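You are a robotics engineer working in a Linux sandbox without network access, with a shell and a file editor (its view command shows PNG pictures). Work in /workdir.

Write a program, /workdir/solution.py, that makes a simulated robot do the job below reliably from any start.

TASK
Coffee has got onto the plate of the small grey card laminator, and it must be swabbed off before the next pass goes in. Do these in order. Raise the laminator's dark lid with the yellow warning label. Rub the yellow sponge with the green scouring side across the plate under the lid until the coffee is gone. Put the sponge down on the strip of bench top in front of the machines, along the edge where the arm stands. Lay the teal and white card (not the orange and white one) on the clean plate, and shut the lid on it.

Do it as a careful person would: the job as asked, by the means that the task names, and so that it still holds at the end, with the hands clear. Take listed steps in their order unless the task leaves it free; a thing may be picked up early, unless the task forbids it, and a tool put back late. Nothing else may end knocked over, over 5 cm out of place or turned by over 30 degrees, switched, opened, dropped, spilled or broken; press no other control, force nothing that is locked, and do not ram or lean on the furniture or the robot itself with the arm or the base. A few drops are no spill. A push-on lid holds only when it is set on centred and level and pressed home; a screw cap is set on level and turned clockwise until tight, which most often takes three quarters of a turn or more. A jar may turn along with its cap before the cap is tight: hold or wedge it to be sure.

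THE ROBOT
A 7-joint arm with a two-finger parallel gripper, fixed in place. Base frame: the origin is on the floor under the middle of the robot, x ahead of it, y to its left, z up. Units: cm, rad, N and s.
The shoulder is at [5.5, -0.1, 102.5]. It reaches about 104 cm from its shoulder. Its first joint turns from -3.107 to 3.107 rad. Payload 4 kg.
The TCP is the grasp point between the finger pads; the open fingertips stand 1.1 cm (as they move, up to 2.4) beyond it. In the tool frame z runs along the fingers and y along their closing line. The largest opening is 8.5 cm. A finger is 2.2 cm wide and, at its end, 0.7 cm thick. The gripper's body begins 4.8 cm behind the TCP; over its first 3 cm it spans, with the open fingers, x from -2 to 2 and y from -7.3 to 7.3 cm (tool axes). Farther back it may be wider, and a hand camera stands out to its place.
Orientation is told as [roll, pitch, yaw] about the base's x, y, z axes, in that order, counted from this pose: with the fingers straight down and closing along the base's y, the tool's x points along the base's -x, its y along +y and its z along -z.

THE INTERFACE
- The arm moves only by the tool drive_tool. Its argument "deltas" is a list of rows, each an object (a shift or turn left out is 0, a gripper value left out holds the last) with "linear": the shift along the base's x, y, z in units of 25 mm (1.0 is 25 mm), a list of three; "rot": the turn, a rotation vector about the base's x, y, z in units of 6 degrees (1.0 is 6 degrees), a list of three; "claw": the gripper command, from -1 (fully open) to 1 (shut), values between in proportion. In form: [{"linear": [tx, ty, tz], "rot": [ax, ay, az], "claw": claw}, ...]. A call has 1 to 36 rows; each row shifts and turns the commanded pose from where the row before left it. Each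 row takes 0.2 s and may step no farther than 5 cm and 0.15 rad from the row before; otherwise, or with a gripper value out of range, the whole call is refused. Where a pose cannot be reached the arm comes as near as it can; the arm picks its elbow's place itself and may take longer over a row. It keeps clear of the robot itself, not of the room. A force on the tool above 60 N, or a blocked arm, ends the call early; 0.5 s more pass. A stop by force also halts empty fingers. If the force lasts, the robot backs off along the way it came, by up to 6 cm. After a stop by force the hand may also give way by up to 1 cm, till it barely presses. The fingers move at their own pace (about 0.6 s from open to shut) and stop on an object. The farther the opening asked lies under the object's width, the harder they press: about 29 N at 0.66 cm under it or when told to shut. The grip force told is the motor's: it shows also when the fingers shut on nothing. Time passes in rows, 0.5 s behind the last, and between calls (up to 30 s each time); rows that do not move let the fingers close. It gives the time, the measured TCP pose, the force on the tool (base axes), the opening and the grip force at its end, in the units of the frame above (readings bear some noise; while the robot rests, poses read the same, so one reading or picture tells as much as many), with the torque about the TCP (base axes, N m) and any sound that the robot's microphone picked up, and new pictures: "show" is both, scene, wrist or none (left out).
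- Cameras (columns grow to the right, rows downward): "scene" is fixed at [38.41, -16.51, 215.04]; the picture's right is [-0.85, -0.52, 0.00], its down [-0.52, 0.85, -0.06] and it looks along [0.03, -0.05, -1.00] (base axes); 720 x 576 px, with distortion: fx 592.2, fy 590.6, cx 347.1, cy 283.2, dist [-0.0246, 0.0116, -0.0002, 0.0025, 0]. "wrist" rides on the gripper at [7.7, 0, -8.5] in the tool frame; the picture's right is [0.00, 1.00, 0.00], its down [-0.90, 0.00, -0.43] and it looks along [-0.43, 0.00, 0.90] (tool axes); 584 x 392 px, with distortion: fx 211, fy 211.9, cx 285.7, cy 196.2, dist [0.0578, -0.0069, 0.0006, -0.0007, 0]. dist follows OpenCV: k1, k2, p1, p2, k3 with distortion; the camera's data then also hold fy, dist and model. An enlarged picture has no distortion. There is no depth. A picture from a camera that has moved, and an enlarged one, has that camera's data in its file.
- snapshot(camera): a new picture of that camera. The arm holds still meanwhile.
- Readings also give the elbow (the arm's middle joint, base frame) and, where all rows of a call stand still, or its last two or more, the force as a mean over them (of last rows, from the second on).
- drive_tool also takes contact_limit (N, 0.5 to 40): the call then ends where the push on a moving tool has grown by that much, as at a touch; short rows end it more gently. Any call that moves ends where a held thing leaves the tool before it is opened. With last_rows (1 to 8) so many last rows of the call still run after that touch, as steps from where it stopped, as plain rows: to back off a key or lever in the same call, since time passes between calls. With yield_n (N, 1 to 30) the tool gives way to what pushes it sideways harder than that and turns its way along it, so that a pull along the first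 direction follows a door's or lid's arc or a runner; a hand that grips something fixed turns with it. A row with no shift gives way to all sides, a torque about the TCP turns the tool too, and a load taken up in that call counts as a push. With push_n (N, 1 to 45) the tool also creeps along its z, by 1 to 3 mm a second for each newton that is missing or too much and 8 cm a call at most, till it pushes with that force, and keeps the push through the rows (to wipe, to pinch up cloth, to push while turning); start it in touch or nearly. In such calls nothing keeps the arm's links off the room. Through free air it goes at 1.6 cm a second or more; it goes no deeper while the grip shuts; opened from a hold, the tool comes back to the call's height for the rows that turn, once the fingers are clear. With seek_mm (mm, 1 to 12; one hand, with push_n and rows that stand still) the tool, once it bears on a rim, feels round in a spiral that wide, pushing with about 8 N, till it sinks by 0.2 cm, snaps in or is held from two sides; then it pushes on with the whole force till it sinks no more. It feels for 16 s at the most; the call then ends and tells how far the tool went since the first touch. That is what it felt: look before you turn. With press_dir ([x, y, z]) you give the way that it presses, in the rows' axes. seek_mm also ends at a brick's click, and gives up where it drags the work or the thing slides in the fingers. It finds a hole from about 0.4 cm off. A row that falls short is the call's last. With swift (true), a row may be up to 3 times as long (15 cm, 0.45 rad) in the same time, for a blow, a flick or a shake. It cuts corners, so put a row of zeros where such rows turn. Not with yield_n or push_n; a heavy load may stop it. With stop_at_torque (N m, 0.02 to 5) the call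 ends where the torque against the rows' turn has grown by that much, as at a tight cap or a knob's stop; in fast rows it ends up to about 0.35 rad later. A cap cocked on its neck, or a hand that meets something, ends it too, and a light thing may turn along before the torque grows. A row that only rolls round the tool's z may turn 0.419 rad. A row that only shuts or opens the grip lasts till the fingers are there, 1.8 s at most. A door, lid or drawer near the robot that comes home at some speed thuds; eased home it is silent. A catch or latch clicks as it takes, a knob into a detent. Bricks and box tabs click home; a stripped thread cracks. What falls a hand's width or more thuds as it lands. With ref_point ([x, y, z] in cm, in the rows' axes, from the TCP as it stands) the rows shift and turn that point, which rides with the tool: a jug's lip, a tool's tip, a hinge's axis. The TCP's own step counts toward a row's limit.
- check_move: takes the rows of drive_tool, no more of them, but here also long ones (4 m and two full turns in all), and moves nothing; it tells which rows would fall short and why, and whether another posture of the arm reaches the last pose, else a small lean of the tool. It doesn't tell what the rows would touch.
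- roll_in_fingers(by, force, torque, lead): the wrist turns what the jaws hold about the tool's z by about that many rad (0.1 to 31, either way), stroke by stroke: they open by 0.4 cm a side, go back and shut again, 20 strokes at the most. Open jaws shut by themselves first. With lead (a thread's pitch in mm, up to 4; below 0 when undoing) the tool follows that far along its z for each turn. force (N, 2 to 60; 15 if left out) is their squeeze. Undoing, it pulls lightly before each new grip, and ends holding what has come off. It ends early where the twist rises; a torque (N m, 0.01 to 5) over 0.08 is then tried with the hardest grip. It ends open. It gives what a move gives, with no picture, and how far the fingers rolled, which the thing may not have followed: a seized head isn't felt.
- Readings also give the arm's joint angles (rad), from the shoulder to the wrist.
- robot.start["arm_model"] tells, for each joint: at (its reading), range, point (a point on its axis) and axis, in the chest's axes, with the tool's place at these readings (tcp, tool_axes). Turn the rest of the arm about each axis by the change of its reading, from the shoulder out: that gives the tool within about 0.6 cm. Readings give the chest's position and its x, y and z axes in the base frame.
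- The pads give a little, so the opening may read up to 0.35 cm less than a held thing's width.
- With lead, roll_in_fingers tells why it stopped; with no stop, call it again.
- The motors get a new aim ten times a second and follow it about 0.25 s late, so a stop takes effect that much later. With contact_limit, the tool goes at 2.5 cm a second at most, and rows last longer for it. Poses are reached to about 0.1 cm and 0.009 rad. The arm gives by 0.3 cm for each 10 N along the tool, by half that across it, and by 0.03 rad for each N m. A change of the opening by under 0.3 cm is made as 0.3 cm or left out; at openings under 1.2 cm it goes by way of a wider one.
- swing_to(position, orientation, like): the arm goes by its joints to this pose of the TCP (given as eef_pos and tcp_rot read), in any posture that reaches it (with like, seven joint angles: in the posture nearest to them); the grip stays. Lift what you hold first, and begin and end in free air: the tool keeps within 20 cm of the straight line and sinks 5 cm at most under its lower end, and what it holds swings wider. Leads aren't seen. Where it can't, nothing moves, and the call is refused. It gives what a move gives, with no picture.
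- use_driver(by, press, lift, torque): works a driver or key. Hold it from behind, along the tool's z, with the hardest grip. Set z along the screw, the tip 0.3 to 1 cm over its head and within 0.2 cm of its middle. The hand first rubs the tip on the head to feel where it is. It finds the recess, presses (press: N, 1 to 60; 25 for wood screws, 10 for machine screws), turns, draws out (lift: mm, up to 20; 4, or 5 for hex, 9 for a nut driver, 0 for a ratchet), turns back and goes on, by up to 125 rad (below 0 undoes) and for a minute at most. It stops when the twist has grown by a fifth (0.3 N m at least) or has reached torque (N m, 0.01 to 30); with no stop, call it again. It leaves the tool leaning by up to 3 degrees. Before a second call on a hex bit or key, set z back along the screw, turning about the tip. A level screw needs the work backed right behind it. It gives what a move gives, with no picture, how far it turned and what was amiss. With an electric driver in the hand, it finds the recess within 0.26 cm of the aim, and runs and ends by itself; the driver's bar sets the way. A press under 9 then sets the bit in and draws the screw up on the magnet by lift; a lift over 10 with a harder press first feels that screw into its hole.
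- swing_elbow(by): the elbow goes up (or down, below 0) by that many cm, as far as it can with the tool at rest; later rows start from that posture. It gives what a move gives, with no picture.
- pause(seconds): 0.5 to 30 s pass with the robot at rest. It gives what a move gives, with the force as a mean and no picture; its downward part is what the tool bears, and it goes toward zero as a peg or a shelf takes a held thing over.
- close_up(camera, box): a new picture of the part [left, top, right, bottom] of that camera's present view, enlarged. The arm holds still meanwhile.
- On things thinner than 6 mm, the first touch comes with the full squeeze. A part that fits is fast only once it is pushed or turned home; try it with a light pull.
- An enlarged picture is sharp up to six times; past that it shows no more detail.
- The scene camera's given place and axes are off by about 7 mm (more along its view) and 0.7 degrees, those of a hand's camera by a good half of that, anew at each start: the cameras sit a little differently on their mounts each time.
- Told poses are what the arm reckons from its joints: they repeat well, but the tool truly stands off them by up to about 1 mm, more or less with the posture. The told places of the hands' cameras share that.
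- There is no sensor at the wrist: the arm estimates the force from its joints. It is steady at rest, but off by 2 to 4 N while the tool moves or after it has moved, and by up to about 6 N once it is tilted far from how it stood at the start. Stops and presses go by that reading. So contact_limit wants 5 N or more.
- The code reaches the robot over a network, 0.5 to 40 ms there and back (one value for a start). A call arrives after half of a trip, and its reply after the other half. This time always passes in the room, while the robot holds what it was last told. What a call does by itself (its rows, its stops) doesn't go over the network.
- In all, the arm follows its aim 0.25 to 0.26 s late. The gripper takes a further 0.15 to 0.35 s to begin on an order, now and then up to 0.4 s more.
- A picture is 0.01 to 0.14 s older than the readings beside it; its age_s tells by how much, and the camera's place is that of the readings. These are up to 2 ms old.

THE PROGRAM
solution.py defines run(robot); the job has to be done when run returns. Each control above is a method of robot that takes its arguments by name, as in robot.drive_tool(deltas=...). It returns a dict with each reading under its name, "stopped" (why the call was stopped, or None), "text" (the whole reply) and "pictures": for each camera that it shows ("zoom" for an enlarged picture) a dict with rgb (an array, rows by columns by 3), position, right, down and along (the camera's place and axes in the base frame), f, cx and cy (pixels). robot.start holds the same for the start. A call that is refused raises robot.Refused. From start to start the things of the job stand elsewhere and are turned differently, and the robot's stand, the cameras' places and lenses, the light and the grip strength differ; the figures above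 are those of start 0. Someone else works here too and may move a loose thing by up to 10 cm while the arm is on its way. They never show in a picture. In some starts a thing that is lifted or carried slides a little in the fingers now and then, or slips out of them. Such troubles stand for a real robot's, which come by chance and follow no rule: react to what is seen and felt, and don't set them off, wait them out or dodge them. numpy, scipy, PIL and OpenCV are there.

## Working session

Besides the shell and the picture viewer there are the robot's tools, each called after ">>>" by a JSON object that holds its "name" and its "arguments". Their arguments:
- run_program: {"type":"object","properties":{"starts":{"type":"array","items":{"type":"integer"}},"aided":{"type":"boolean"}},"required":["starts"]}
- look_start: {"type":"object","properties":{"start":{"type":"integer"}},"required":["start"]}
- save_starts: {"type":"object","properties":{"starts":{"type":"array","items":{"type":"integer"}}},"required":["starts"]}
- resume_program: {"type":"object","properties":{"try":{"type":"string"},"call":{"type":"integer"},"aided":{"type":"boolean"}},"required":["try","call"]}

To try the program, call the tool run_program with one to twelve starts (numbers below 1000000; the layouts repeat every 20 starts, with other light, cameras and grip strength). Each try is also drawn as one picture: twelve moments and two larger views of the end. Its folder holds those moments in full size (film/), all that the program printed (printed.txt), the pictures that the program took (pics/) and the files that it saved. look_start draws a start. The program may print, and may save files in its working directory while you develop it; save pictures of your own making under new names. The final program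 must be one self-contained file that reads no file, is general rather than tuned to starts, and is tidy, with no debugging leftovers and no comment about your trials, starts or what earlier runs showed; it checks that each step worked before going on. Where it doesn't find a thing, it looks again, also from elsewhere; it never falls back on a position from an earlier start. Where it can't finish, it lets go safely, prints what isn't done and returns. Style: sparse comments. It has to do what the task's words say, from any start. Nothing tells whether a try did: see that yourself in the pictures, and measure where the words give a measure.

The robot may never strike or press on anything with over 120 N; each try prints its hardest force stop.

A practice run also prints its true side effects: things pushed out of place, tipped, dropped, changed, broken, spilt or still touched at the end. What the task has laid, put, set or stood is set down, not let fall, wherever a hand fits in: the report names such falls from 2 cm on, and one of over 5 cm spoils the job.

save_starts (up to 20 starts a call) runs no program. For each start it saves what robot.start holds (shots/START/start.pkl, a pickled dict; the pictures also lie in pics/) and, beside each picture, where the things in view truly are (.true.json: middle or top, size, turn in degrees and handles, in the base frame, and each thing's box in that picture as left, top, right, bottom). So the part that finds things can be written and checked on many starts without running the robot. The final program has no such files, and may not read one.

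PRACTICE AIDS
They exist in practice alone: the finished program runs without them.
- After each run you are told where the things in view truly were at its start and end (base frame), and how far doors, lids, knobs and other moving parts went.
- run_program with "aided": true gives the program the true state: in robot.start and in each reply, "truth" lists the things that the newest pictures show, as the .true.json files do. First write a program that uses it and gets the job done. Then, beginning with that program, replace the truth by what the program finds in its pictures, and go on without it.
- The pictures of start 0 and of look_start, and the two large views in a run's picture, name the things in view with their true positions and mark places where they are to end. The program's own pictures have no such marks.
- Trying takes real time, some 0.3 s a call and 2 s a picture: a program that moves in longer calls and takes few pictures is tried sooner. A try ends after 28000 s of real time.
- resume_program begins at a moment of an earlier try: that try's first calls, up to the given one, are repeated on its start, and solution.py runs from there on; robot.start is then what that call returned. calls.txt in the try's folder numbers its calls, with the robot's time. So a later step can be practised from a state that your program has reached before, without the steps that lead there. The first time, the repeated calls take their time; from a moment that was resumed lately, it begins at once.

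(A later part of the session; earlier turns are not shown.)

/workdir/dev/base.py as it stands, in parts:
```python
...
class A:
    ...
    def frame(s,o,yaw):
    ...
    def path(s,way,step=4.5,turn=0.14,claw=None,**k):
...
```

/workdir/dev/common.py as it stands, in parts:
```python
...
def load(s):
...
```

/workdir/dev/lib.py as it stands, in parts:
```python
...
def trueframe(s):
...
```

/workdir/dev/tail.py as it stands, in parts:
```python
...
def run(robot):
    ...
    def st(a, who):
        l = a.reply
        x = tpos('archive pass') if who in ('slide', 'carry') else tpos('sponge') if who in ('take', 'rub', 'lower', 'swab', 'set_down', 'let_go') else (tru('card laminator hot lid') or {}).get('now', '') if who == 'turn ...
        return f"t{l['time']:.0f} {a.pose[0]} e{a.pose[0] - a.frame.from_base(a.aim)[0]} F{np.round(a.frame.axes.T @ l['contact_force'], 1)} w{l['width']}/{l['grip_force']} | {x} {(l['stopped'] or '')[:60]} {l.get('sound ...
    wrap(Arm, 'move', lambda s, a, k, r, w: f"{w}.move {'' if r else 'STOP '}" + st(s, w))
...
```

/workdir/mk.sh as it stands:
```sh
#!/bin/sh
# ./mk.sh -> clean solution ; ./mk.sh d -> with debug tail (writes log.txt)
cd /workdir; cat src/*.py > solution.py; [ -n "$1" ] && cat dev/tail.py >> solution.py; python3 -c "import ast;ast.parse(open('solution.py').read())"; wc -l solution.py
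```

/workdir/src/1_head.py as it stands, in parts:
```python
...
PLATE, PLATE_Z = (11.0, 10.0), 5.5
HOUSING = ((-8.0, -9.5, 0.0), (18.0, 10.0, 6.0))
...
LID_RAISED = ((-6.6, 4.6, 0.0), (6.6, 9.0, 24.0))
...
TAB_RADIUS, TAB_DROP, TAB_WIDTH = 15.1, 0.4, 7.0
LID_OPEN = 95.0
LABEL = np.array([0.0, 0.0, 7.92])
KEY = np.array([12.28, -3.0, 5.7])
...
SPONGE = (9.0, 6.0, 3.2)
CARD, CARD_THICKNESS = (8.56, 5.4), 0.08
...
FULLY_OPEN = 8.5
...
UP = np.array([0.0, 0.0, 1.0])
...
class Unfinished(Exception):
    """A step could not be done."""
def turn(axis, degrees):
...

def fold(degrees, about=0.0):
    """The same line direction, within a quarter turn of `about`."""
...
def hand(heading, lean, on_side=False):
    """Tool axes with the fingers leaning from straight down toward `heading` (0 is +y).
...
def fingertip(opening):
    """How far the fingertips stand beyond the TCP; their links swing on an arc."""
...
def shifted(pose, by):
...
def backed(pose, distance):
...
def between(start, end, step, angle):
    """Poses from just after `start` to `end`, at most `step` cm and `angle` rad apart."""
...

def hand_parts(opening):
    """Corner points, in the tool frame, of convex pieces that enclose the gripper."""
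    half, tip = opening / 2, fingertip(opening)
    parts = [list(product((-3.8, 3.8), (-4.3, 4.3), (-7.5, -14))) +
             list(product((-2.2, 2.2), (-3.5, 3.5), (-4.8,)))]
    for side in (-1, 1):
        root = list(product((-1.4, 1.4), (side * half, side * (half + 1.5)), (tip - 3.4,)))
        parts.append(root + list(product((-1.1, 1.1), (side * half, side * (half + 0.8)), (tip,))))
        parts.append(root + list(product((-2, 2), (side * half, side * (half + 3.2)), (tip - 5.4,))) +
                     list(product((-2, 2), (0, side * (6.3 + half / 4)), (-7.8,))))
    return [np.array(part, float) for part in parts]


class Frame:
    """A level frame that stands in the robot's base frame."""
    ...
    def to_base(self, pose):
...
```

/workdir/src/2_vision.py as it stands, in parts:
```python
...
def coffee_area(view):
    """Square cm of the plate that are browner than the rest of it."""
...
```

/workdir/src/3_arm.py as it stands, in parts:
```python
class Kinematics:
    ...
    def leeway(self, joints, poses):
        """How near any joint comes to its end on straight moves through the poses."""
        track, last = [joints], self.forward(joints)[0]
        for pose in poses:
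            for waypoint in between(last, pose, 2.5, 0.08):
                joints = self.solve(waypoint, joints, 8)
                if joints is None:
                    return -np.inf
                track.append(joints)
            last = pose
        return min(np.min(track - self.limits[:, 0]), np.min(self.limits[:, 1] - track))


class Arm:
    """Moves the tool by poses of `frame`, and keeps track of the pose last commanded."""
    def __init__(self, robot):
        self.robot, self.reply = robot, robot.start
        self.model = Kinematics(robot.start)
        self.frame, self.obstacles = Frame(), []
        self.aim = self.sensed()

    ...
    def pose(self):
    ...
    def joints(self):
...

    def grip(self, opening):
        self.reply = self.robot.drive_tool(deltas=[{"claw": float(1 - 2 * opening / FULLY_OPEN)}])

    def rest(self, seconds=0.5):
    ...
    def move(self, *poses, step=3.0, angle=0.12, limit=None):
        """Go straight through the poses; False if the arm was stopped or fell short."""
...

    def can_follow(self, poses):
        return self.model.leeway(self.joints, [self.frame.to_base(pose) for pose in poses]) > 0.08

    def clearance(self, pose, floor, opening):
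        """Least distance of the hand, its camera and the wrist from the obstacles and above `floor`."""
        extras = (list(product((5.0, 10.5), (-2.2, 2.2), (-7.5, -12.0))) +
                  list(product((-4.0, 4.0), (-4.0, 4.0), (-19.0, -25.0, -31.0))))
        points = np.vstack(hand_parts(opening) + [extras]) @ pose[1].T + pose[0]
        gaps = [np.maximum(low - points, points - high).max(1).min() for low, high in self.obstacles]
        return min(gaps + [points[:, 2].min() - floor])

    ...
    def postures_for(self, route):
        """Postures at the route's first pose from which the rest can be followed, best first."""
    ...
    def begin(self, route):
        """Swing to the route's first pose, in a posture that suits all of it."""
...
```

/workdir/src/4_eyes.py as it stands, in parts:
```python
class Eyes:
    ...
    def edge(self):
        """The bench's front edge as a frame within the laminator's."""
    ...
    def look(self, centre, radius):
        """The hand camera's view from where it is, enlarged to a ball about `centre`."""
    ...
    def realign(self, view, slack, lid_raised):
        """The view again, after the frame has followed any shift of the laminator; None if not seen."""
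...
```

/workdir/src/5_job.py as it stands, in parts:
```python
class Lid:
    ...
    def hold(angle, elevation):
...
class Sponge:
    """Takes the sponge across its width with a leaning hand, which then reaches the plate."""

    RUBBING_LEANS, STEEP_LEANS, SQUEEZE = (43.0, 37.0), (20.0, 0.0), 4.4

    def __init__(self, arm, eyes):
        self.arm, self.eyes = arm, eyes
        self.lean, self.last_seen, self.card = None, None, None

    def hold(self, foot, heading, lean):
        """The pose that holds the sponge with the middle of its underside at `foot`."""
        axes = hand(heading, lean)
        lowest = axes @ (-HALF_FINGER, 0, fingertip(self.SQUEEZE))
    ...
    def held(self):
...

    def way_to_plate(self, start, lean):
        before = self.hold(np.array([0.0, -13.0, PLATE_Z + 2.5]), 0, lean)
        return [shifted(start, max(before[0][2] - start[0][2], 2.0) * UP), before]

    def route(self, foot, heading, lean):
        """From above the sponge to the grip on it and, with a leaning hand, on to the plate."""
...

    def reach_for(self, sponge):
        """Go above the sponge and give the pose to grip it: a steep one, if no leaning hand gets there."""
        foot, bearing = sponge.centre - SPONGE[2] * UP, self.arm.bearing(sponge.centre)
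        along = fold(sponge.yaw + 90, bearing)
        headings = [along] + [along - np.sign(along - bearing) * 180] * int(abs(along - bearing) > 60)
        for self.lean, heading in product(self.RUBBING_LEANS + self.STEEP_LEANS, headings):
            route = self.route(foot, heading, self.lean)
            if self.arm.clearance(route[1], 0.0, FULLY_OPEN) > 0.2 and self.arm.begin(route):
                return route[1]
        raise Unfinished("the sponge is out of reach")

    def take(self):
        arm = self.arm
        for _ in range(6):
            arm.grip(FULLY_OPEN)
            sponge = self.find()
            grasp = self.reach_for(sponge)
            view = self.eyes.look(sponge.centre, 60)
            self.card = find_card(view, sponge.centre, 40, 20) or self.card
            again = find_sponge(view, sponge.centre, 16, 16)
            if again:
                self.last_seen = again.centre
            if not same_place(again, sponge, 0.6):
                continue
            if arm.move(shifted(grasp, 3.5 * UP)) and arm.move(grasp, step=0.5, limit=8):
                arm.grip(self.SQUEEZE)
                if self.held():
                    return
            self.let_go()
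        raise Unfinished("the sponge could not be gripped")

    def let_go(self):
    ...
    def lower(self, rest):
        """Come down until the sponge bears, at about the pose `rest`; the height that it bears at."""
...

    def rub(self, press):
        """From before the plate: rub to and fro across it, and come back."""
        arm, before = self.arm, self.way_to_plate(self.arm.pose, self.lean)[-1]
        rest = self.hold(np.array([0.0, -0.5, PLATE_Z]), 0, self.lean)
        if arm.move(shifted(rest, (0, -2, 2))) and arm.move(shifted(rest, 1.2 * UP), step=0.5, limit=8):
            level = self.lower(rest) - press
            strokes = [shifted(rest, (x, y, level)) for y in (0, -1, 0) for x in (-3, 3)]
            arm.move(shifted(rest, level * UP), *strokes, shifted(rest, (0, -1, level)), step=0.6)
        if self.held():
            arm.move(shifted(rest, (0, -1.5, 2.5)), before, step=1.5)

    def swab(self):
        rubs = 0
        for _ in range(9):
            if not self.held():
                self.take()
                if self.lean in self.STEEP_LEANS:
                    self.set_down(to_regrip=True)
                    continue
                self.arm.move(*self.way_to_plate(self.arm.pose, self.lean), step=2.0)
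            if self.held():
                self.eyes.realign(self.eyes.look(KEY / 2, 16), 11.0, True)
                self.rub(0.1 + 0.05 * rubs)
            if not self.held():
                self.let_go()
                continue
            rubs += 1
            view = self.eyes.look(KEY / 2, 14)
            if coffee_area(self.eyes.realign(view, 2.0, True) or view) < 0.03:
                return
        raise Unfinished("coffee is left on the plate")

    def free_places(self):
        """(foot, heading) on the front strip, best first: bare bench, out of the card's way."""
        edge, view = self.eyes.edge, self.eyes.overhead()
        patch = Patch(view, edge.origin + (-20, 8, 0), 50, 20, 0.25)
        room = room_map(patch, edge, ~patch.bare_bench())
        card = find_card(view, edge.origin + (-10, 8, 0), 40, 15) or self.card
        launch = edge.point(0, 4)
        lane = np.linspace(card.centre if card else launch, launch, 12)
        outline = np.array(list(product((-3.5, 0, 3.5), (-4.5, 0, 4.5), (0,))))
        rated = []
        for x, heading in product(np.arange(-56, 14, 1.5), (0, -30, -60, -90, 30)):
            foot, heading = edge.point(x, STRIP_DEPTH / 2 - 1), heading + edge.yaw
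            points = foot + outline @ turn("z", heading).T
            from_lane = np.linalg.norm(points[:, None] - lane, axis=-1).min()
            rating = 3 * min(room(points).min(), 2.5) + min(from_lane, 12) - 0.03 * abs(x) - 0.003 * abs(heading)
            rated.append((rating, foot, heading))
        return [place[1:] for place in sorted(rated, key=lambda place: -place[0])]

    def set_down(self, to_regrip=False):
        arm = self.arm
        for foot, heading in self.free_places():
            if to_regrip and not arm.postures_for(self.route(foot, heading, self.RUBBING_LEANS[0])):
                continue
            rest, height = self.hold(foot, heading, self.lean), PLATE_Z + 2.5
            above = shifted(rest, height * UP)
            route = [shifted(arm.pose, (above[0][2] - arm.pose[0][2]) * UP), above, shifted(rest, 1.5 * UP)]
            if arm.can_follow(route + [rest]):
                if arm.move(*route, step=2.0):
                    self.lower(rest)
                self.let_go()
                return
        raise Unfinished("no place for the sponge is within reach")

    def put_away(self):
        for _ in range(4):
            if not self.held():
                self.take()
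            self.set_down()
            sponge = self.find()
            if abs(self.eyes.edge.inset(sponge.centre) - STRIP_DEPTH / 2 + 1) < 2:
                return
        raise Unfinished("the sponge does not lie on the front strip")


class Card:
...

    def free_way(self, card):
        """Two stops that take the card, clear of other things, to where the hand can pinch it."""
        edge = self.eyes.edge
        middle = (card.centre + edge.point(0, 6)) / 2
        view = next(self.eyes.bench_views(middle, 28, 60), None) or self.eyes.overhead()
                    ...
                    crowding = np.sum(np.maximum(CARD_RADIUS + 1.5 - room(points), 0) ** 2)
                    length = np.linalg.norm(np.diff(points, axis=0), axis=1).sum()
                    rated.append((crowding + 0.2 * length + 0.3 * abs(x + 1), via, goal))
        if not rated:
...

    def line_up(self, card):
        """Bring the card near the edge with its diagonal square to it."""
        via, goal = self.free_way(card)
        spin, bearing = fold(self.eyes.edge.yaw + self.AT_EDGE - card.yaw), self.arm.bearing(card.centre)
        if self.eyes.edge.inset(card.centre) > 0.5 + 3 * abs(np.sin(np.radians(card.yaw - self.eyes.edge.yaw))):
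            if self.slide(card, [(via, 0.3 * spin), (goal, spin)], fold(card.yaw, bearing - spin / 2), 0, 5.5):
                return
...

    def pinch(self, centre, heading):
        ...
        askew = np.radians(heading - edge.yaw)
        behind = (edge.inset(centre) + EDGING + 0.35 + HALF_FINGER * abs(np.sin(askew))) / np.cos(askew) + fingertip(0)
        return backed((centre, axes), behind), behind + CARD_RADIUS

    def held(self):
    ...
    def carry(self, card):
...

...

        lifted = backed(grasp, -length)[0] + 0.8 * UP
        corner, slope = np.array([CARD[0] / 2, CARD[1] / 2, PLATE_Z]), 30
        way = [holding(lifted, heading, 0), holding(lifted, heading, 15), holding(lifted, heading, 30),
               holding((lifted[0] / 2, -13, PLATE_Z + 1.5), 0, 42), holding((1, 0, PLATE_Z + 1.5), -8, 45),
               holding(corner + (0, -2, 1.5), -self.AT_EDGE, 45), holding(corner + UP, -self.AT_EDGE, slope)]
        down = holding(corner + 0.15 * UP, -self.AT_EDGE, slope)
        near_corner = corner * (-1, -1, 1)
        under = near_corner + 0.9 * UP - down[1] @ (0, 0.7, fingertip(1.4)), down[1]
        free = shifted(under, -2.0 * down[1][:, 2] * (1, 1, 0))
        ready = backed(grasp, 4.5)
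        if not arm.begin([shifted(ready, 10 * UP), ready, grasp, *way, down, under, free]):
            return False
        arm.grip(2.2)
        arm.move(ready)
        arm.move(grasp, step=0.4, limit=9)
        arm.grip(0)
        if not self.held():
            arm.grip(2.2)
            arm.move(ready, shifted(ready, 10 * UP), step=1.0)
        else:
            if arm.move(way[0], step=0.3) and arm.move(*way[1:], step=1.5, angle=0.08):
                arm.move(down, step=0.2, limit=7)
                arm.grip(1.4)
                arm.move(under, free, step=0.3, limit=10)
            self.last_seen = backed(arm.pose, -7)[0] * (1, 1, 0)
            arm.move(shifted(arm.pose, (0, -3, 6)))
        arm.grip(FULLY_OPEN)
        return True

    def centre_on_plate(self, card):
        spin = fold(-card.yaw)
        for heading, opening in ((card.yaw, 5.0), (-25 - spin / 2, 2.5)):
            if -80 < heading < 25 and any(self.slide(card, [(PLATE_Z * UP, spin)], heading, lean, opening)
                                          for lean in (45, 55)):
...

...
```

View /workdir/pics/a.png

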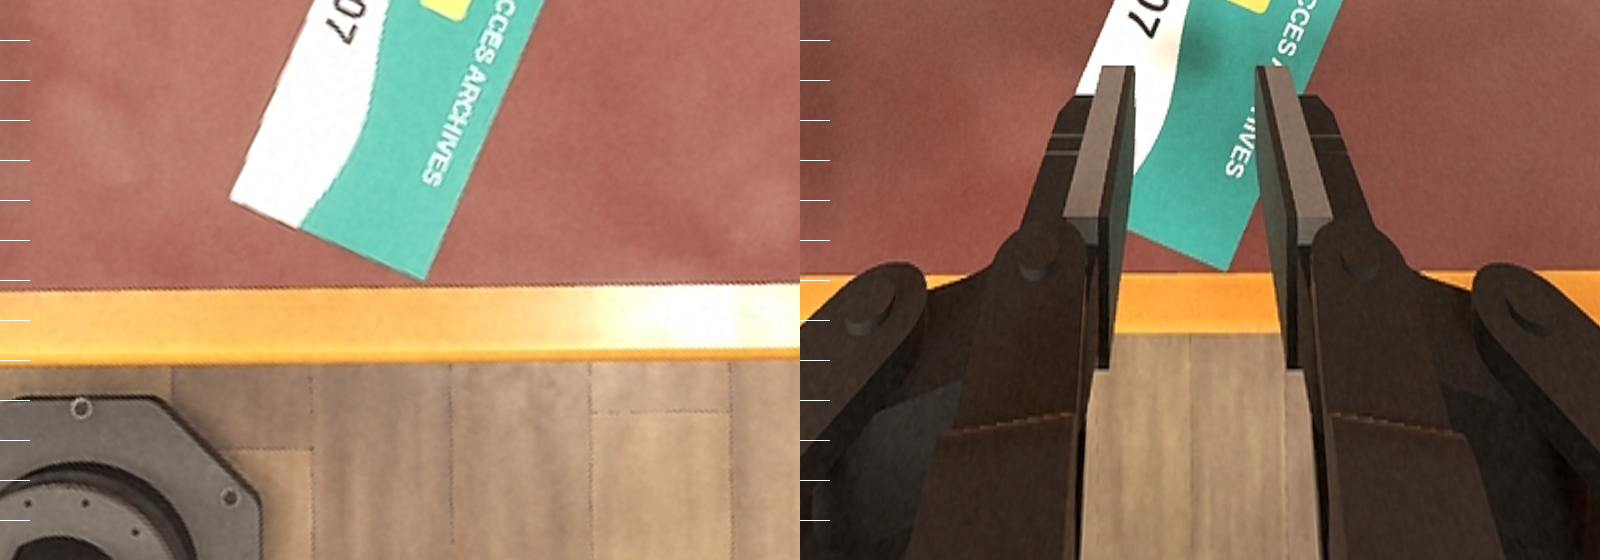

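```bash
cd /workdir && python3 - <<'E'
def sub(p,*pairs):
    s=open(p).read()
    for a,b in zip(pairs[::2],pairs[1::2]):
        assert s.count(a)>=1,(p,a)
        s=s.replace(a,b)
    open(p,'w').write(s)
open('dev/ed.py','w').write('''def sub(p,*pairs):
    p='/workdir/'+p
    s=open(p).read()
    for a,b in zip(pairs[::2],pairs[1::2]):
        assert s.count(a)>=1,(p,a)
        s=s.replace(a,b)
    open(p,'w').write(s)
def cut(p,a,b,new):
    p='/workdir/'+p
    s=open(p).read(); i=s.index(a); j=s.index(b,i)
    open(p,'w').write(s[:i]+new+s[j:])
''')
E
cat > /tmp/e.py <<'E'
import sys; sys.path.insert(0,'/workdir/dev')
from ed import *
sub('src/1_head.py',"LID_OPEN = 95.0","LID_OPEN = 93.5")
sub('src/3_arm.py',
'''        """How near any joint comes to its end on straight moves through the poses."""''',
'''        """How near a joint comes to its end, or the wrist to straight, on moves through the poses."""''',
'''        return min(np.min(track - self.limits[:, 0]), np.min(self.limits[:, 1] - track))''',
'''        wrist_bend = min(abs(joints[5]) for joints in track)
        return min(np.min(track - self.limits[:, 0]), np.min(self.limits[:, 1] - track), wrist_bend + 0.12)''',
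'''        self.frame, self.obstacles = Frame(), []
''','''        self.frame, self.obstacles, self.load = Frame(), [], []
''',
'''    def grip(self, opening):
        self.reply = self.robot.drive_tool(deltas=[{"claw": float(1 - 2 * opening / FULLY_OPEN)}])
''','''    def grip(self, opening, corners=()):
        """Set the fingers; `corners` outline what they take."""
        self.reply = self.robot.drive_tool(deltas=[{"claw": float(1 - 2 * opening / FULLY_OPEN)}])
        self.load = [(corner - self.pose[0]) @ self.pose[1] for corner in corners]
''',
'''    def can_follow(self, poses):
        return self.model.leeway(self.joints, [self.frame.to_base(pose) for pose in poses]) > 0.08

''','',
'''Least distance of the hand, its camera and the wrist from''','''Least distance of the hand, camera, wrist and load from''',
'''hand_parts(opening) + [extras])''','''hand_parts(opening) + extras + self.load)''')
sub('src/1_head.py','''def hand_parts(opening):''','''def corners(rect, depth):
    """The corners of a box that reaches `depth` below the rectangle."""
    box = np.array(list(product((-0.5, 0.5), (-0.5, 0.5), (0, -1)))) * (*rect.size, depth)
    return rect.centre + box @ turn("z", rect.yaw).T


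def hand_parts(opening):''')
sub('src/3_arm.py','opening, corners=()','opening, outline=()','`corners` outline what they take','`outline` gives the corners of what they take','for corner in corners]','for corner in outline]')
J='src/5_job.py'
cut(J,"    def way_to_plate(","    def reach_for",'''    def descent(self, foot, heading, lean):
        """From the carrying height down to the hold on a sponge that lies at `foot`."""
        grasp = self.hold(foot, heading, lean)
        return [shifted(grasp, max(self.CARRY_HEIGHT - foot[2], 5.0) * UP), grasp]

''')
sub(J,"route = self.route(foot, heading, self.lean)","route = self.descent(foot, heading, self.lean)",
"    RUBBING_LEANS, STEEP_LEANS, SQUEEZE = (43.0, 37.0), (20.0, 0.0), 4.4\n",
"    RUBBING_LEANS, STEEP_LEANS = (43.0, 37.0), (20.0, 0.0)\n    SQUEEZE, CARRY_HEIGHT = 4.4, PLATE_Z + 2.0\n",
"arm.grip(self.SQUEEZE)","arm.grip(self.SQUEEZE, corners(sponge, SPONGE[2]))",
'''                if self.held():
                    return
            self.let_go()''','''                if self.held():
                    arm.move(shifted(grasp, (self.CARRY_HEIGHT + SPONGE[2] - sponge.centre[2]) * UP), step=1.5)
                if self.held():
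                    return
            self.let_go()''')
cut(J,"    def rub(self, press):","    def free_places",'''    def rub(self, press):
        """Go before the plate, rub to and fro across it and come back; False if the sponge was lost."""
        arm = self.arm
        before = self.hold(np.array([0.0, -13.0, self.CARRY_HEIGHT]), 0, self.lean)
        rest = self.hold(np.array([0.0, -0.5, PLATE_Z]), 0, self.lean)
        if not arm.begin([before, rest]) and self.held():
            raise Unfinished("the plate is out of reach")
        if self.held():
            self.eyes.realign(self.eyes.look(KEY / 2, 16), 11.0, True)
        if (self.held() and arm.move(shifted(rest, (0, -2, 2)), step=2.0)
                and arm.move(shifted(rest, 1.2 * UP), step=0.5, limit=8)):
            level = self.lower(rest) - press
            strokes = [shifted(rest, (x, y, level)) for y in (0, -1, 0) for x in (-3, 3)]
            arm.move(shifted(rest, level * UP), *strokes, shifted(rest, (0, -1, level)), step=0.6)
        if self.held():
            arm.move(shifted(rest, (0, -1.5, 2)), before, step=1.5)
        return self.held()

    def swab(self):
        rubs = 0
        for _ in range(9):
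            if not self.held():
                self.take()
            if self.lean in self.STEEP_LEANS:
                self.set_down(to_regrip=True)
            elif self.rub(0.1 + 0.05 * rubs):
                rubs += 1
                view = self.eyes.look(KEY / 2, 14)
                if coffee_area(self.eyes.realign(view, 2.0, True) or view) < 0.03:
                    return
            else:
                self.let_go()
        raise Unfinished("coffee is left on the plate")

''')
cut(J,"    def set_down(self","    def put_away",'''    def set_down(self, to_regrip=False):
        arm = self.arm
        for foot, heading in self.free_places():
            if to_regrip and not arm.postures_for(self.descent(foot, heading, self.RUBBING_LEANS[0])):
                continue
            above, rest = self.descent(foot, heading, self.lean)
            if arm.begin([above, rest]) or not self.held():
                if self.held() and arm.move(shifted(rest, 1.5 * UP), step=1.5):
                    self.lower(rest)
                self.let_go()
                return
        raise Unfinished("no place for the sponge is within reach")

''')
sub(J,'''    def free_way(self, card):
        """Two stops that take the card, clear of other things, to where the hand can pinch it."""''',
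'''    def free_way(self, card, least_length):
        """Two stops that take the card, clear of other things, to where the hand can pinch it."""''',
'''                    length = np.linalg.norm(np.diff(points, axis=0), axis=1).sum()
                    rated.append((crowding + 0.2 * length + 0.3 * abs(x + 1), via, goal))''',
'''                    spare = np.linalg.norm([via - card.centre, via - goal], axis=1).sum() - least_length
                    rated.append((crowding + max(0.2 * spare, -spare) + 0.3 * abs(x + 1), via, goal))''',
'''        """Bring the card near the edge with its diagonal square to it."""
        via, goal = self.free_way(card)
        spin, bearing = fold(self.eyes.edge.yaw + self.AT_EDGE - card.yaw), self.arm.bearing(card.centre)
''','''        """Bring the card near the edge with its diagonal square to it; it turns best while it travels."""
        spin, bearing = fold(self.eyes.edge.yaw + self.AT_EDGE - card.yaw), self.arm.bearing(card.centre)
        via, goal = self.free_way(card, 2 + 0.13 * abs(spin))
''',"(via, 0.3 * spin), (goal, spin)], fold(card.yaw, bearing - spin / 2), 0, 5.5)","(via, 0.4 * spin), (goal, spin)], fold(card.yaw, bearing - spin / 2), 0, 6.3)",
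"> 0.5 + 3 * abs(np.sin(","> 0.5 + 3.5 * abs(np.sin(",
"EDGING + 0.35 + HALF","EDGING + 0.7 + HALF")
cut(J,"        lifted = backed(grasp, -length)","    def centre_on_plate",'''        lifted = backed(grasp, -length)[0] + 0.8 * UP
        inward = [holding(lifted, heading, 0), holding(lifted + (0, 3, 0), heading, 20),
                  holding((lifted[0] / 2, -13, PLATE_Z + 2), 0, 40)]
        corner, slope = np.array([CARD[0] / 2, CARD[1] / 2, PLATE_Z]), 30
        near, over, down = (holding(corner + by, -self.AT_EDGE, slope) for by in ((0, -6, 3), UP, 0.15 * UP))
        under = corner * (-1, -1, 1) + 0.9 * UP - down[1] @ (0, 0.7, fingertip(1.4)), down[1]
        free = shifted(under, -2.0 * down[1][:, 2] * (1, 1, 0))
        ready, laying = backed(grasp, 4.5), [near, over, down, under, free]
        if not arm.postures_for(laying):
            raise Unfinished("the plate is out of reach")
        if not arm.begin([shifted(ready, 10 * UP), ready, grasp, *inward]):
            return False
        arm.grip(2.2)
        arm.move(ready)
        arm.move(grasp, step=0.4, limit=9)
        arm.grip(0, corners(card, CARD_THICKNESS))
        if not self.held():
            arm.grip(2.2)
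            arm.move(ready, shifted(ready, 10 * UP), step=1.0)
        else:
            if (arm.move(inward[0], step=0.3) and arm.move(*inward[1:], step=1.5, angle=0.08)
                    and arm.begin(laying) and self.held() and arm.move(over, step=1.0)):
                arm.move(down, step=0.2, limit=7)
                arm.grip(1.4)
                arm.move(under, free, step=0.3, limit=10)
            elif self.held():
                raise Unfinished("the way to the plate is blocked")
            self.last_seen = backed(arm.pose, -7)[0] * (1, 1, 0)
            arm.move(shifted(arm.pose, (0, -3, 6)))
        arm.grip(FULLY_OPEN)
        return True

''')
sub('dev/tail.py',"(l['stopped'] or '')[:60]","(l['stopped'] or '').replace('the force on the tool changed by as much as was asked','touch')[:100]","""+ (f" q{a.joints}" if who != 'turn_to' else '') + (' TEXT ' + l['text'][:300].replace(chr(10), ' / ') if 'short' in l['text'] or 'reach' in l['text'] else '')""","""+ (f" q{a.joints}" if abs(a.joints[2]) > 0.9 or a.joints[5] < 0.15 else '') + ''.join(' TEXT ' + x for x in l['text'].split(chr(10)) if 'short' in x or 'reach' in x or 'hear' in x or 'sound' in x)""")
E
python3 /tmp/e.py && ./mk.sh d && cd dev && cat > t5.py <<'E'
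from lib import *
st,T=load(0)
class R: start=st
arm=Arm(R); arm.frame=trueframe(0)
arm.obstacles=[((-100,-33,-50),(100,50,0)),HOUSING,LID_RAISED]
length=10.3
def holding(corner, toward, slope): return backed((np.asarray(corner, float), hand(toward, 90 - slope, on_side=True)), length)
lifted=np.array([-2,-25.6,0.88])
inward = [holding(lifted, 0, 0), holding(lifted + (0, 3, 0), 0, 20), holding((lifted[0] / 2, -13, PLATE_Z + 2), 0, 40)]
for a,b in zip(inward,inward[1:]):
    print([round(arm.clearance(p,-99,0),2) for p in between(a,b,1,0.04)])
E
python3 t5.py
```

```text
1192 solution.py
[np.float64(0.38), np.float64(0.68), np.float64(0.98), np.float64(1.29), np.float64(1.59), np.float64(1.9), np.float64(2.21), np.float64(2.52), np.float64(2.84)]
[np.float64(3.12), np.float64(3.82), np.float64(4.51), np.float64(5.1), np.float64(5.5), np.float64(6.06), np.float64(6.81), np.float64(7.38), np.float64(7.95), np.float64(8.53), np.float64(9.1), np.float64(9.67), np.float64(10.25), np.float64(10.44), np.float64(9.75), np.float64(9.06)]
```

>>> {"name": "run_program", "arguments": {"starts": [1,2,3,4,19,13], "aided": true}}

```text
start 1: the program ran to its end; ended at 122 s after 71 calls; force stops 0; side effects: none; picture: runs/013_start1/film.png
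truly, at the start (base frame, cm): card laminator hot lid middle [21.3, -68.0, 94.9], turned to -0.0 degrees (shut 0.0, open 95.0); sponge middle [13.7, -36.2, 89.6]; binding bench front top [68.9, 15.9, 88.0], turned -135.0 degrees; archive pass middle [8.2, -53.6, 88.0], turned -106.0 degrees; laminator plate top [21.2, -67.9, 93.5], turned -135.0 degrees; staple cartridge middle [29.3, -22.3, 88.9], turned -133.0 degrees; electric stapler staple key middle [59.4, -35.3, 100.8], slid to -0.0 (shut 0.0, open 0.2); electric stapler middle [48.1, -39.6, 94.2], turned -135.0 degrees; cancelling perforator lever middle [74.4, -16.4, 122.0], turned to -0.0 degrees (shut 0.0, open 52.0)
truly, at the end (base frame, cm): card laminator hot lid middle [25.5, -72.1, 102.8], turned to 89.8 degrees (shut 0.0, open 95.0); sponge middle [13.6, -36.1, 89.6]; binding bench front top [68.9, 15.9, 88.0], turned -135.0 degrees; archive pass middle [8.2, -53.6, 88.0], turned -106.0 degrees; laminator plate top [21.2, -67.9, 93.5], turned -135.0 degrees; staple cartridge middle [29.3, -22.3, 88.9], turned -133.0 degrees; cover drawer middle [10.0, -59.6, 74.0], slid to 0.0 (shut 0.0, open 34.3); card laminator power switch middle [6.3, -69.1, 91.0], slid to 0.0 (shut 0.0, open 1.2); electric stapler middle [48.1, -39.6, 94.2], turned -135.0 degrees; card laminator middle [18.0, -71.8, 91.8], turned -135.0 degrees; shelf card middle [-8.8, -61.9, 88.0], turned -144.0 degrees; electric stapler magazine cover middle [55.2, -46.7, 92.8], turned to -0.0 degrees (shut 0.0, open 95.0); card laminator start key middle [10.5, -74.4, 93.8], slid to -0.0 (shut 0.0, open 0.2); electric stapler staple key middle [59.4, -35.3, 100.8], slid to -0.0 (shut 0.0, open 0.2)
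truly, parts that move: card laminator hot lid turns from 0 (shut) to 95 (open) degrees: -0 at the start, -0 to 89.8 on the way, 89.8 at the end; electric stapler staple key slides from 0 (shut) to 2 (open) mm: -0 at the start, -0 to -0 on the way, -0 at the end; cancelling perforator lever turns from 0 (shut) to 52 (open) degrees: -0 at the start, -0 to -0 on the way, -0 at the end; card laminator power switch slides from 0 (shut) to 12 (open) mm: 0 at the start, 0 to 0 on the way, 0 at the end; card laminator start key slides from 0 (shut) to 2 (open) mm: -0 at the start, -0 to -0 on the way, -0 at the end; cover drawer slides from 0 (shut) to 343 (open) mm: 0 at the start, 0 to 0 on the way, 0 at the end; electric stapler magazine cover turns from 0 (shut) to 95 (open) degrees: -0 at the start, -0 to -0 on the way, -0 at the end; pencil drawer slides from 0 (shut) to 343 (open) mm: 0 at the start, 0 to 0 on the way, 0 at the end
Stopped, as the plate is out of reach. Not done: swab the plate, put the sponge down, lay the card on the plate, shut the lid.

start 2: the program ran to its end; ended at 383 s after 207 calls; force stops 0; side effects: none; picture: runs/013_start2/film.png
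truly, at the start (base frame, cm): card laminator hot lid middle [17.8, -78.6, 94.9], turned to -0.0 degrees (shut 0.0, open 95.0); sponge middle [12.8, -55.4, 89.6]; binding bench front top [65.4, 5.3, 88.0], turned -135.0 degrees; archive pass middle [7.8, -47.5, 88.0], turned -159.0 degrees; laminator plate top [17.7, -78.5, 93.5], turned -135.0 degrees; staple cartridge middle [25.8, -32.9, 88.9], turned -133.0 degrees
truly, at the end (base frame, cm): card laminator hot lid middle [22.2, -82.9, 102.8], turned to 92.7 degrees (shut 0.0, open 95.0); sponge middle [33.0, -27.2, 89.6]; binding bench front top [65.4, 5.3, 88.0], turned -135.0 degrees; archive pass middle [7.5, -63.5, 88.0], turned -89.0 degrees; laminator plate top [17.7, -78.5, 93.5], turned -135.0 degrees; card laminator power switch middle [2.8, -79.7, 91.0], slid to 0.0 (shut 0.0, open 1.2); shelf card middle [-12.4, -72.5, 88.0], turned -144.0 degrees; card laminator start key middle [6.9, -85.0, 93.8], slid to -0.0 (shut 0.0, open 0.2); card laminator middle [14.5, -82.4, 91.8], turned -135.0 degrees; staple cartridge middle [25.8, -32.9, 88.9], turned -133.0 degrees
truly, parts that move: card laminator hot lid turns from 0 (shut) to 95 (open) degrees: -0 at the start, -0 to 92.7 on the way, 92.7 at the end; card laminator power switch slides from 0 (shut) to 12 (open) mm: 0 at the start, 0 to 0 on the way, 0 at the end; card laminator start key slides from 0 (shut) to 2 (open) mm: -0 at the start, -0 to -0 on the way, -0 at the end; cover drawer slides from 0 (shut) to 343 (open) mm: 0 at the start, 0 to 0 on the way, 0 at the end; electric stapler magazine cover turns from 0 (shut) to 95 (open) degrees: -0 at the start, -0 to -0 on the way, -0 at the end; pencil drawer slides from 0 (shut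) to 343 (open) mm: 0 at the start, 0 to 0 on the way, 0 at the end; electric stapler staple key slides from 0 (shut) to 2 (open) mm: -0 at the start, -0 to -0 on the way, -0 at the end; cancelling perforator lever turns from 0 (shut) to 52 (open) degrees: -0 at the start, -0 to -0 on the way, -0 at the end
Stopped, as the way to the plate is blocked. Not done: lay the card on the plate, shut the lid.

start 3: the program ran to its end; ended at 284 s after 159 calls; force stops 0; side effects: none; picture: runs/013_start3/film.png
truly, at the start (base frame, cm): card laminator hot lid middle [21.3, -75.0, 94.9], turned to -0.0 degrees (shut 0.0, open 95.0); sponge middle [19.3, -40.8, 89.6]; binding bench front top [68.9, 8.9, 88.0], turned -135.0 degrees; archive pass middle [4.0, -53.6, 88.0], turned -59.0 degrees; laminator plate top [21.2, -74.9, 93.5], turned -135.0 degrees; staple cartridge middle [29.4, -29.3, 88.9], turned -133.0 degrees; cancelling perforator lever middle [74.4, -23.5, 122.0], turned to -0.0 degrees (shut 0.0, open 52.0); electric stapler staple key middle [59.4, -42.4, 100.8], slid to -0.0 (shut 0.0, open 0.2)
truly, at the end (base frame, cm): card laminator hot lid middle [25.6, -79.4, 102.8], turned to 92.1 degrees (shut 0.0, open 95.0); sponge middle [16.3, -43.9, 89.6]; binding bench front top [68.9, 8.9, 88.0], turned -135.0 degrees; archive pass middle [10.3, -60.4, 88.0], turned -88.0 degrees; laminator plate top [21.2, -74.9, 93.5], turned -135.0 degrees; card laminator power switch middle [6.3, -76.2, 91.0], slid to 0.0 (shut 0.0, open 1.2); shelf card middle [-8.8, -68.9, 88.0], turned -144.0 degrees; card laminator start key middle [10.5, -81.5, 93.8], slid to -0.0 (shut 0.0, open 0.2); card laminator middle [18.0, -78.8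, 91.8], turned -135.0 degrees; staple cartridge middle [29.4, -29.3, 88.9], turned -133.0 degrees
truly, parts that move: card laminator hot lid turns from 0 (shut) to 95 (open) degrees: -0 at the start, -0 to 92.1 on the way, 92.1 at the end; cancelling perforator lever turns from 0 (shut) to 52 (open) degrees: -0 at the start, -0 to -0 on the way, -0 at the end; electric stapler staple key slides from 0 (shut) to 2 (open) mm: -0 at the start, -0 to -0 on the way, -0 at the end; card laminator power switch slides from 0 (shut) to 12 (open) mm: 0 at the start, 0 to 0 on the way, 0 at the end; card laminator start key slides from 0 (shut) to 2 (open) mm: -0 at the start, -0 to -0 on the way, -0 at the end; electric stapler magazine cover turns from 0 (shut) to 95 (open) degrees: -0 at the start, -0 to -0 on the way, -0 at the end; pencil drawer slides from 0 (shut) to 343 (open) mm: 0 at the start, 0 to 0 on the way, 0 at the end; cover drawer slides from 0 (shut) to 343 (open) mm: 0 at the start, 0 to 0 on the way, 0 at the end
Stopped, as the way to the plate is blocked. Not done: lay the card on the plate, shut the lid.

start 4: the program ran to its end; ended at 262 s after 147 calls; force stops 0; side effects: none; picture: runs/013_start4/film.png
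truly, at the start (base frame, cm): card laminator hot lid middle [21.3, -75.0, 94.9], turned to -0.0 degrees (shut 0.0, open 95.0); sponge middle [17.7, -43.3, 89.6]; binding bench front top [68.9, 8.9, 88.0], turned -135.0 degrees; archive pass middle [10.2, -60.4, 88.0], turned 127.0 degrees; laminator plate top [21.2, -74.9, 93.5], turned -135.0 degrees; staple cartridge middle [29.4, -29.3, 88.9], turned -133.0 degrees
truly, at the end (base frame, cm): card laminator hot lid middle [25.7, -79.4, 102.8], turned to 92.2 degrees (shut 0.0, open 95.0); sponge middle [16.3, -43.9, 89.6]; binding bench front top [68.9, 8.9, 88.0], turned -135.0 degrees; archive pass middle [10.5, -60.5, 88.0], turned 91.0 degrees; laminator plate top [21.2, -74.9, 93.5], turned -135.0 degrees; card laminator power switch middle [6.3, -76.2, 91.0], slid to 0.0 (shut 0.0, open 1.2); shelf card middle [-8.8, -68.9, 88.0], turned -144.0 degrees; card laminator start key middle [10.5, -81.5, 93.8], slid to -0.0 (shut 0.0, open 0.2); card laminator middle [18.0, -78.8, 91.8], turned -135.0 degrees; staple cartridge middle [29.4, -29.3, 88.9], turned -133.0 degrees
truly, parts that move: card laminator hot lid turns from 0 (shut) to 95 (open) degrees: -0 at the start, -0 to 92.3 on the way, 92.2 at the end; card laminator power switch slides from 0 (shut) to 12 (open) mm: 0 at the start, 0 to 0 on the way, 0 at the end; card laminator start key slides from 0 (shut) to 2 (open) mm: -0 at the start, -0 to -0 on the way, -0 at the end; cover drawer slides from 0 (shut) to 343 (open) mm: 0 at the start, 0 to 0 on the way, 0 at the end; electric stapler magazine cover turns from 0 (shut) to 95 (open) degrees: -0 at the start, -0 to -0 on the way, -0 at the end; pencil drawer slides from 0 (shut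) to 343 (open) mm: 0 at the start, 0 to 0 on the way, 0 at the end; electric stapler staple key slides from 0 (shut) to 2 (open) mm: -0 at the start, -0 to -0 on the way, -0 at the end
Stopped, as the way to the plate is blocked. Not done: lay the card on the plate, shut the lid.

start 19: the program ran to its end; ended at 402 s after 235 calls; force stops 1, the hardest at 60 N; side effects: none; picture: runs/013_start19/film.png
truly, at the start (base frame, cm): card laminator hot lid middle [17.8, -71.5, 94.9], turned to -0.0 degrees (shut 0.0, open 95.0); sponge middle [12.0, -39.9, 89.6]; binding bench front top [65.4, 12.4, 88.0], turned -135.0 degrees; archive pass middle [2.6, -45.5, 88.0], turned -51.0 degrees; laminator plate top [17.7, -71.4, 93.5], turned -135.0 degrees; staple cartridge middle [25.8, -25.8, 88.9], turned -133.0 degrees; electric stapler staple key middle [55.9, -38.9, 100.8], slid to -0.0 (shut 0.0, open 0.2); cancelling perforator lever middle [70.9, -20.0, 122.0], turned to -0.0 degrees (shut 0.0, open 52.0); electric stapler middle [44.6, -43.1, 94.2], turned -135.0 degrees
truly, at the end (base frame, cm): card laminator hot lid middle [22.2, -75.9, 102.8], turned to 93.1 degrees (shut 0.0, open 95.0); sponge middle [18.4, -35.0, 89.6]; binding bench front top [65.4, 12.4, 88.0], turned -135.0 degrees; archive pass middle [7.3, -56.8, 88.0], turned -91.0 degrees; laminator plate top [17.7, -71.4, 93.5], turned -135.0 degrees; card laminator power switch middle [2.8, -72.7, 91.0], slid to 0.0 (shut 0.0, open 1.2); shelf card middle [-12.4, -65.4, 88.0], turned -144.0 degrees; card laminator start key middle [6.9, -77.9, 93.8], slid to -0.0 (shut 0.0, open 0.2); card laminator middle [14.5, -75.3, 91.8], turned -135.0 degrees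; staple cartridge middle [25.8, -25.8, 88.9], turned -133.0 degrees
truly, parts that move: card laminator hot lid turns from 0 (shut) to 95 (open) degrees: -0 at the start, -0 to 93.2 on the way, 93.1 at the end; electric stapler staple key slides from 0 (shut) to 2 (open) mm: -0 at the start, -0 to -0 on the way, -0 at the end; cancelling perforator lever turns from 0 (shut) to 52 (open) degrees: -0 at the start, -0 to -0 on the way, -0 at the end; card laminator power switch slides from 0 (shut) to 12 (open) mm: 0 at the start, 0 to 0 on the way, 0 at the end; card laminator start key slides from 0 (shut) to 2 (open) mm: -0 at the start, -0 to -0 on the way, -0 at the end; cover drawer slides from 0 (shut) to 343 (open) mm: 0 at the start, 0 to 0 on the way, 0 at the end; electric stapler magazine cover turns from 0 (shut) to 95 (open) degrees: -0 at the start, -0 to -0 on the way, -0 at the end; pencil drawer slides from 0 (shut) to 343 (open) mm: 0 at the start, 0 to 0 on the way, 0 at the end
Stopped, as the way to the plate is blocked. Not done: lay the card on the plate, shut the lid.

start 13: the program ran to its end; ended at 303 s after 158 calls; force stops 0; side effects: none; picture: runs/013_start13/film.png
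truly, at the start (base frame, cm): card laminator hot lid middle [24.8, -71.5, 94.9], turned to -0.0 degrees (shut 0.0, open 95.0); sponge middle [18.5, -40.2, 89.6]; binding bench front top [72.5, 12.4, 88.0], turned -135.0 degrees; archive pass middle [4.6, -58.8, 88.0], turned -78.0 degrees; laminator plate top [24.8, -71.4, 93.5], turned -135.0 degrees; staple cartridge middle [32.9, -25.8, 88.9], turned -133.0 degrees; electric stapler staple key middle [62.9, -38.9, 100.8], slid to -0.0 (shut 0.0, open 0.2); electric stapler middle [51.6, -43.1, 94.2], turned -135.0 degrees; electric stapler magazine cover middle [58.8, -50.3, 92.8], turned to -0.0 degrees (shut 0.0, open 95.0); cancelling perforator lever middle [78.0, -20.0, 122.0], turned to -0.0 degrees (shut 0.0, open 52.0)
truly, at the end (base frame, cm): card laminator hot lid middle [29.2, -75.9, 102.8], turned to 92.5 degrees (shut 0.0, open 95.0); sponge middle [17.8, -42.5, 89.6]; binding bench front top [72.5, 12.4, 88.0], turned -135.0 degrees; archive pass middle [13.3, -57.4, 88.0], turned -91.0 degrees; laminator plate top [24.8, -71.4, 93.5], turned -135.0 degrees; card laminator power switch middle [9.9, -72.7, 91.0], slid to 0.0 (shut 0.0, open 1.2); shelf card middle [-5.3, -65.4, 88.0], turned -144.0 degrees; card laminator start key middle [14.0, -77.9, 93.8], slid to -0.0 (shut 0.0, open 0.2); card laminator middle [21.6, -75.3, 91.8], turned -135.0 degrees; staple cartridge middle [32.9, -25.8, 88.9], turned -133.0 degrees
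truly, parts that move: card laminator hot lid turns from 0 (shut) to 95 (open) degrees: -0 at the start, -0 to 92.5 on the way, 92.5 at the end; electric stapler staple key slides from 0 (shut) to 2 (open) mm: -0 at the start, -0 to -0 on the way, -0 at the end; electric stapler magazine cover turns from 0 (shut) to 95 (open) degrees: -0 at the start, -0 to -0 on the way, -0 at the end; cancelling perforator lever turns from 0 (shut) to 52 (open) degrees: -0 at the start, -0 to -0 on the way, -0 at the end; card laminator power switch slides from 0 (shut) to 12 (open) mm: 0 at the start, 0 to 0 on the way, 0 at the end; card laminator start key slides from 0 (shut) to 2 (open) mm: -0 at the start, -0 to -0 on the way, -0 at the end; cover drawer slides from 0 (shut) to 343 (open) mm: 0 at the start, 0 to 0 on the way, 0 at the end; cancelling perforator ram slides from 0 (shut) to 33 (open) mm: -0 at the start, -0 to -0 on the way, -0 at the end
Stopped, as the way to the plate is blocked. Not done: lay the card on the plate, shut the lid.
```

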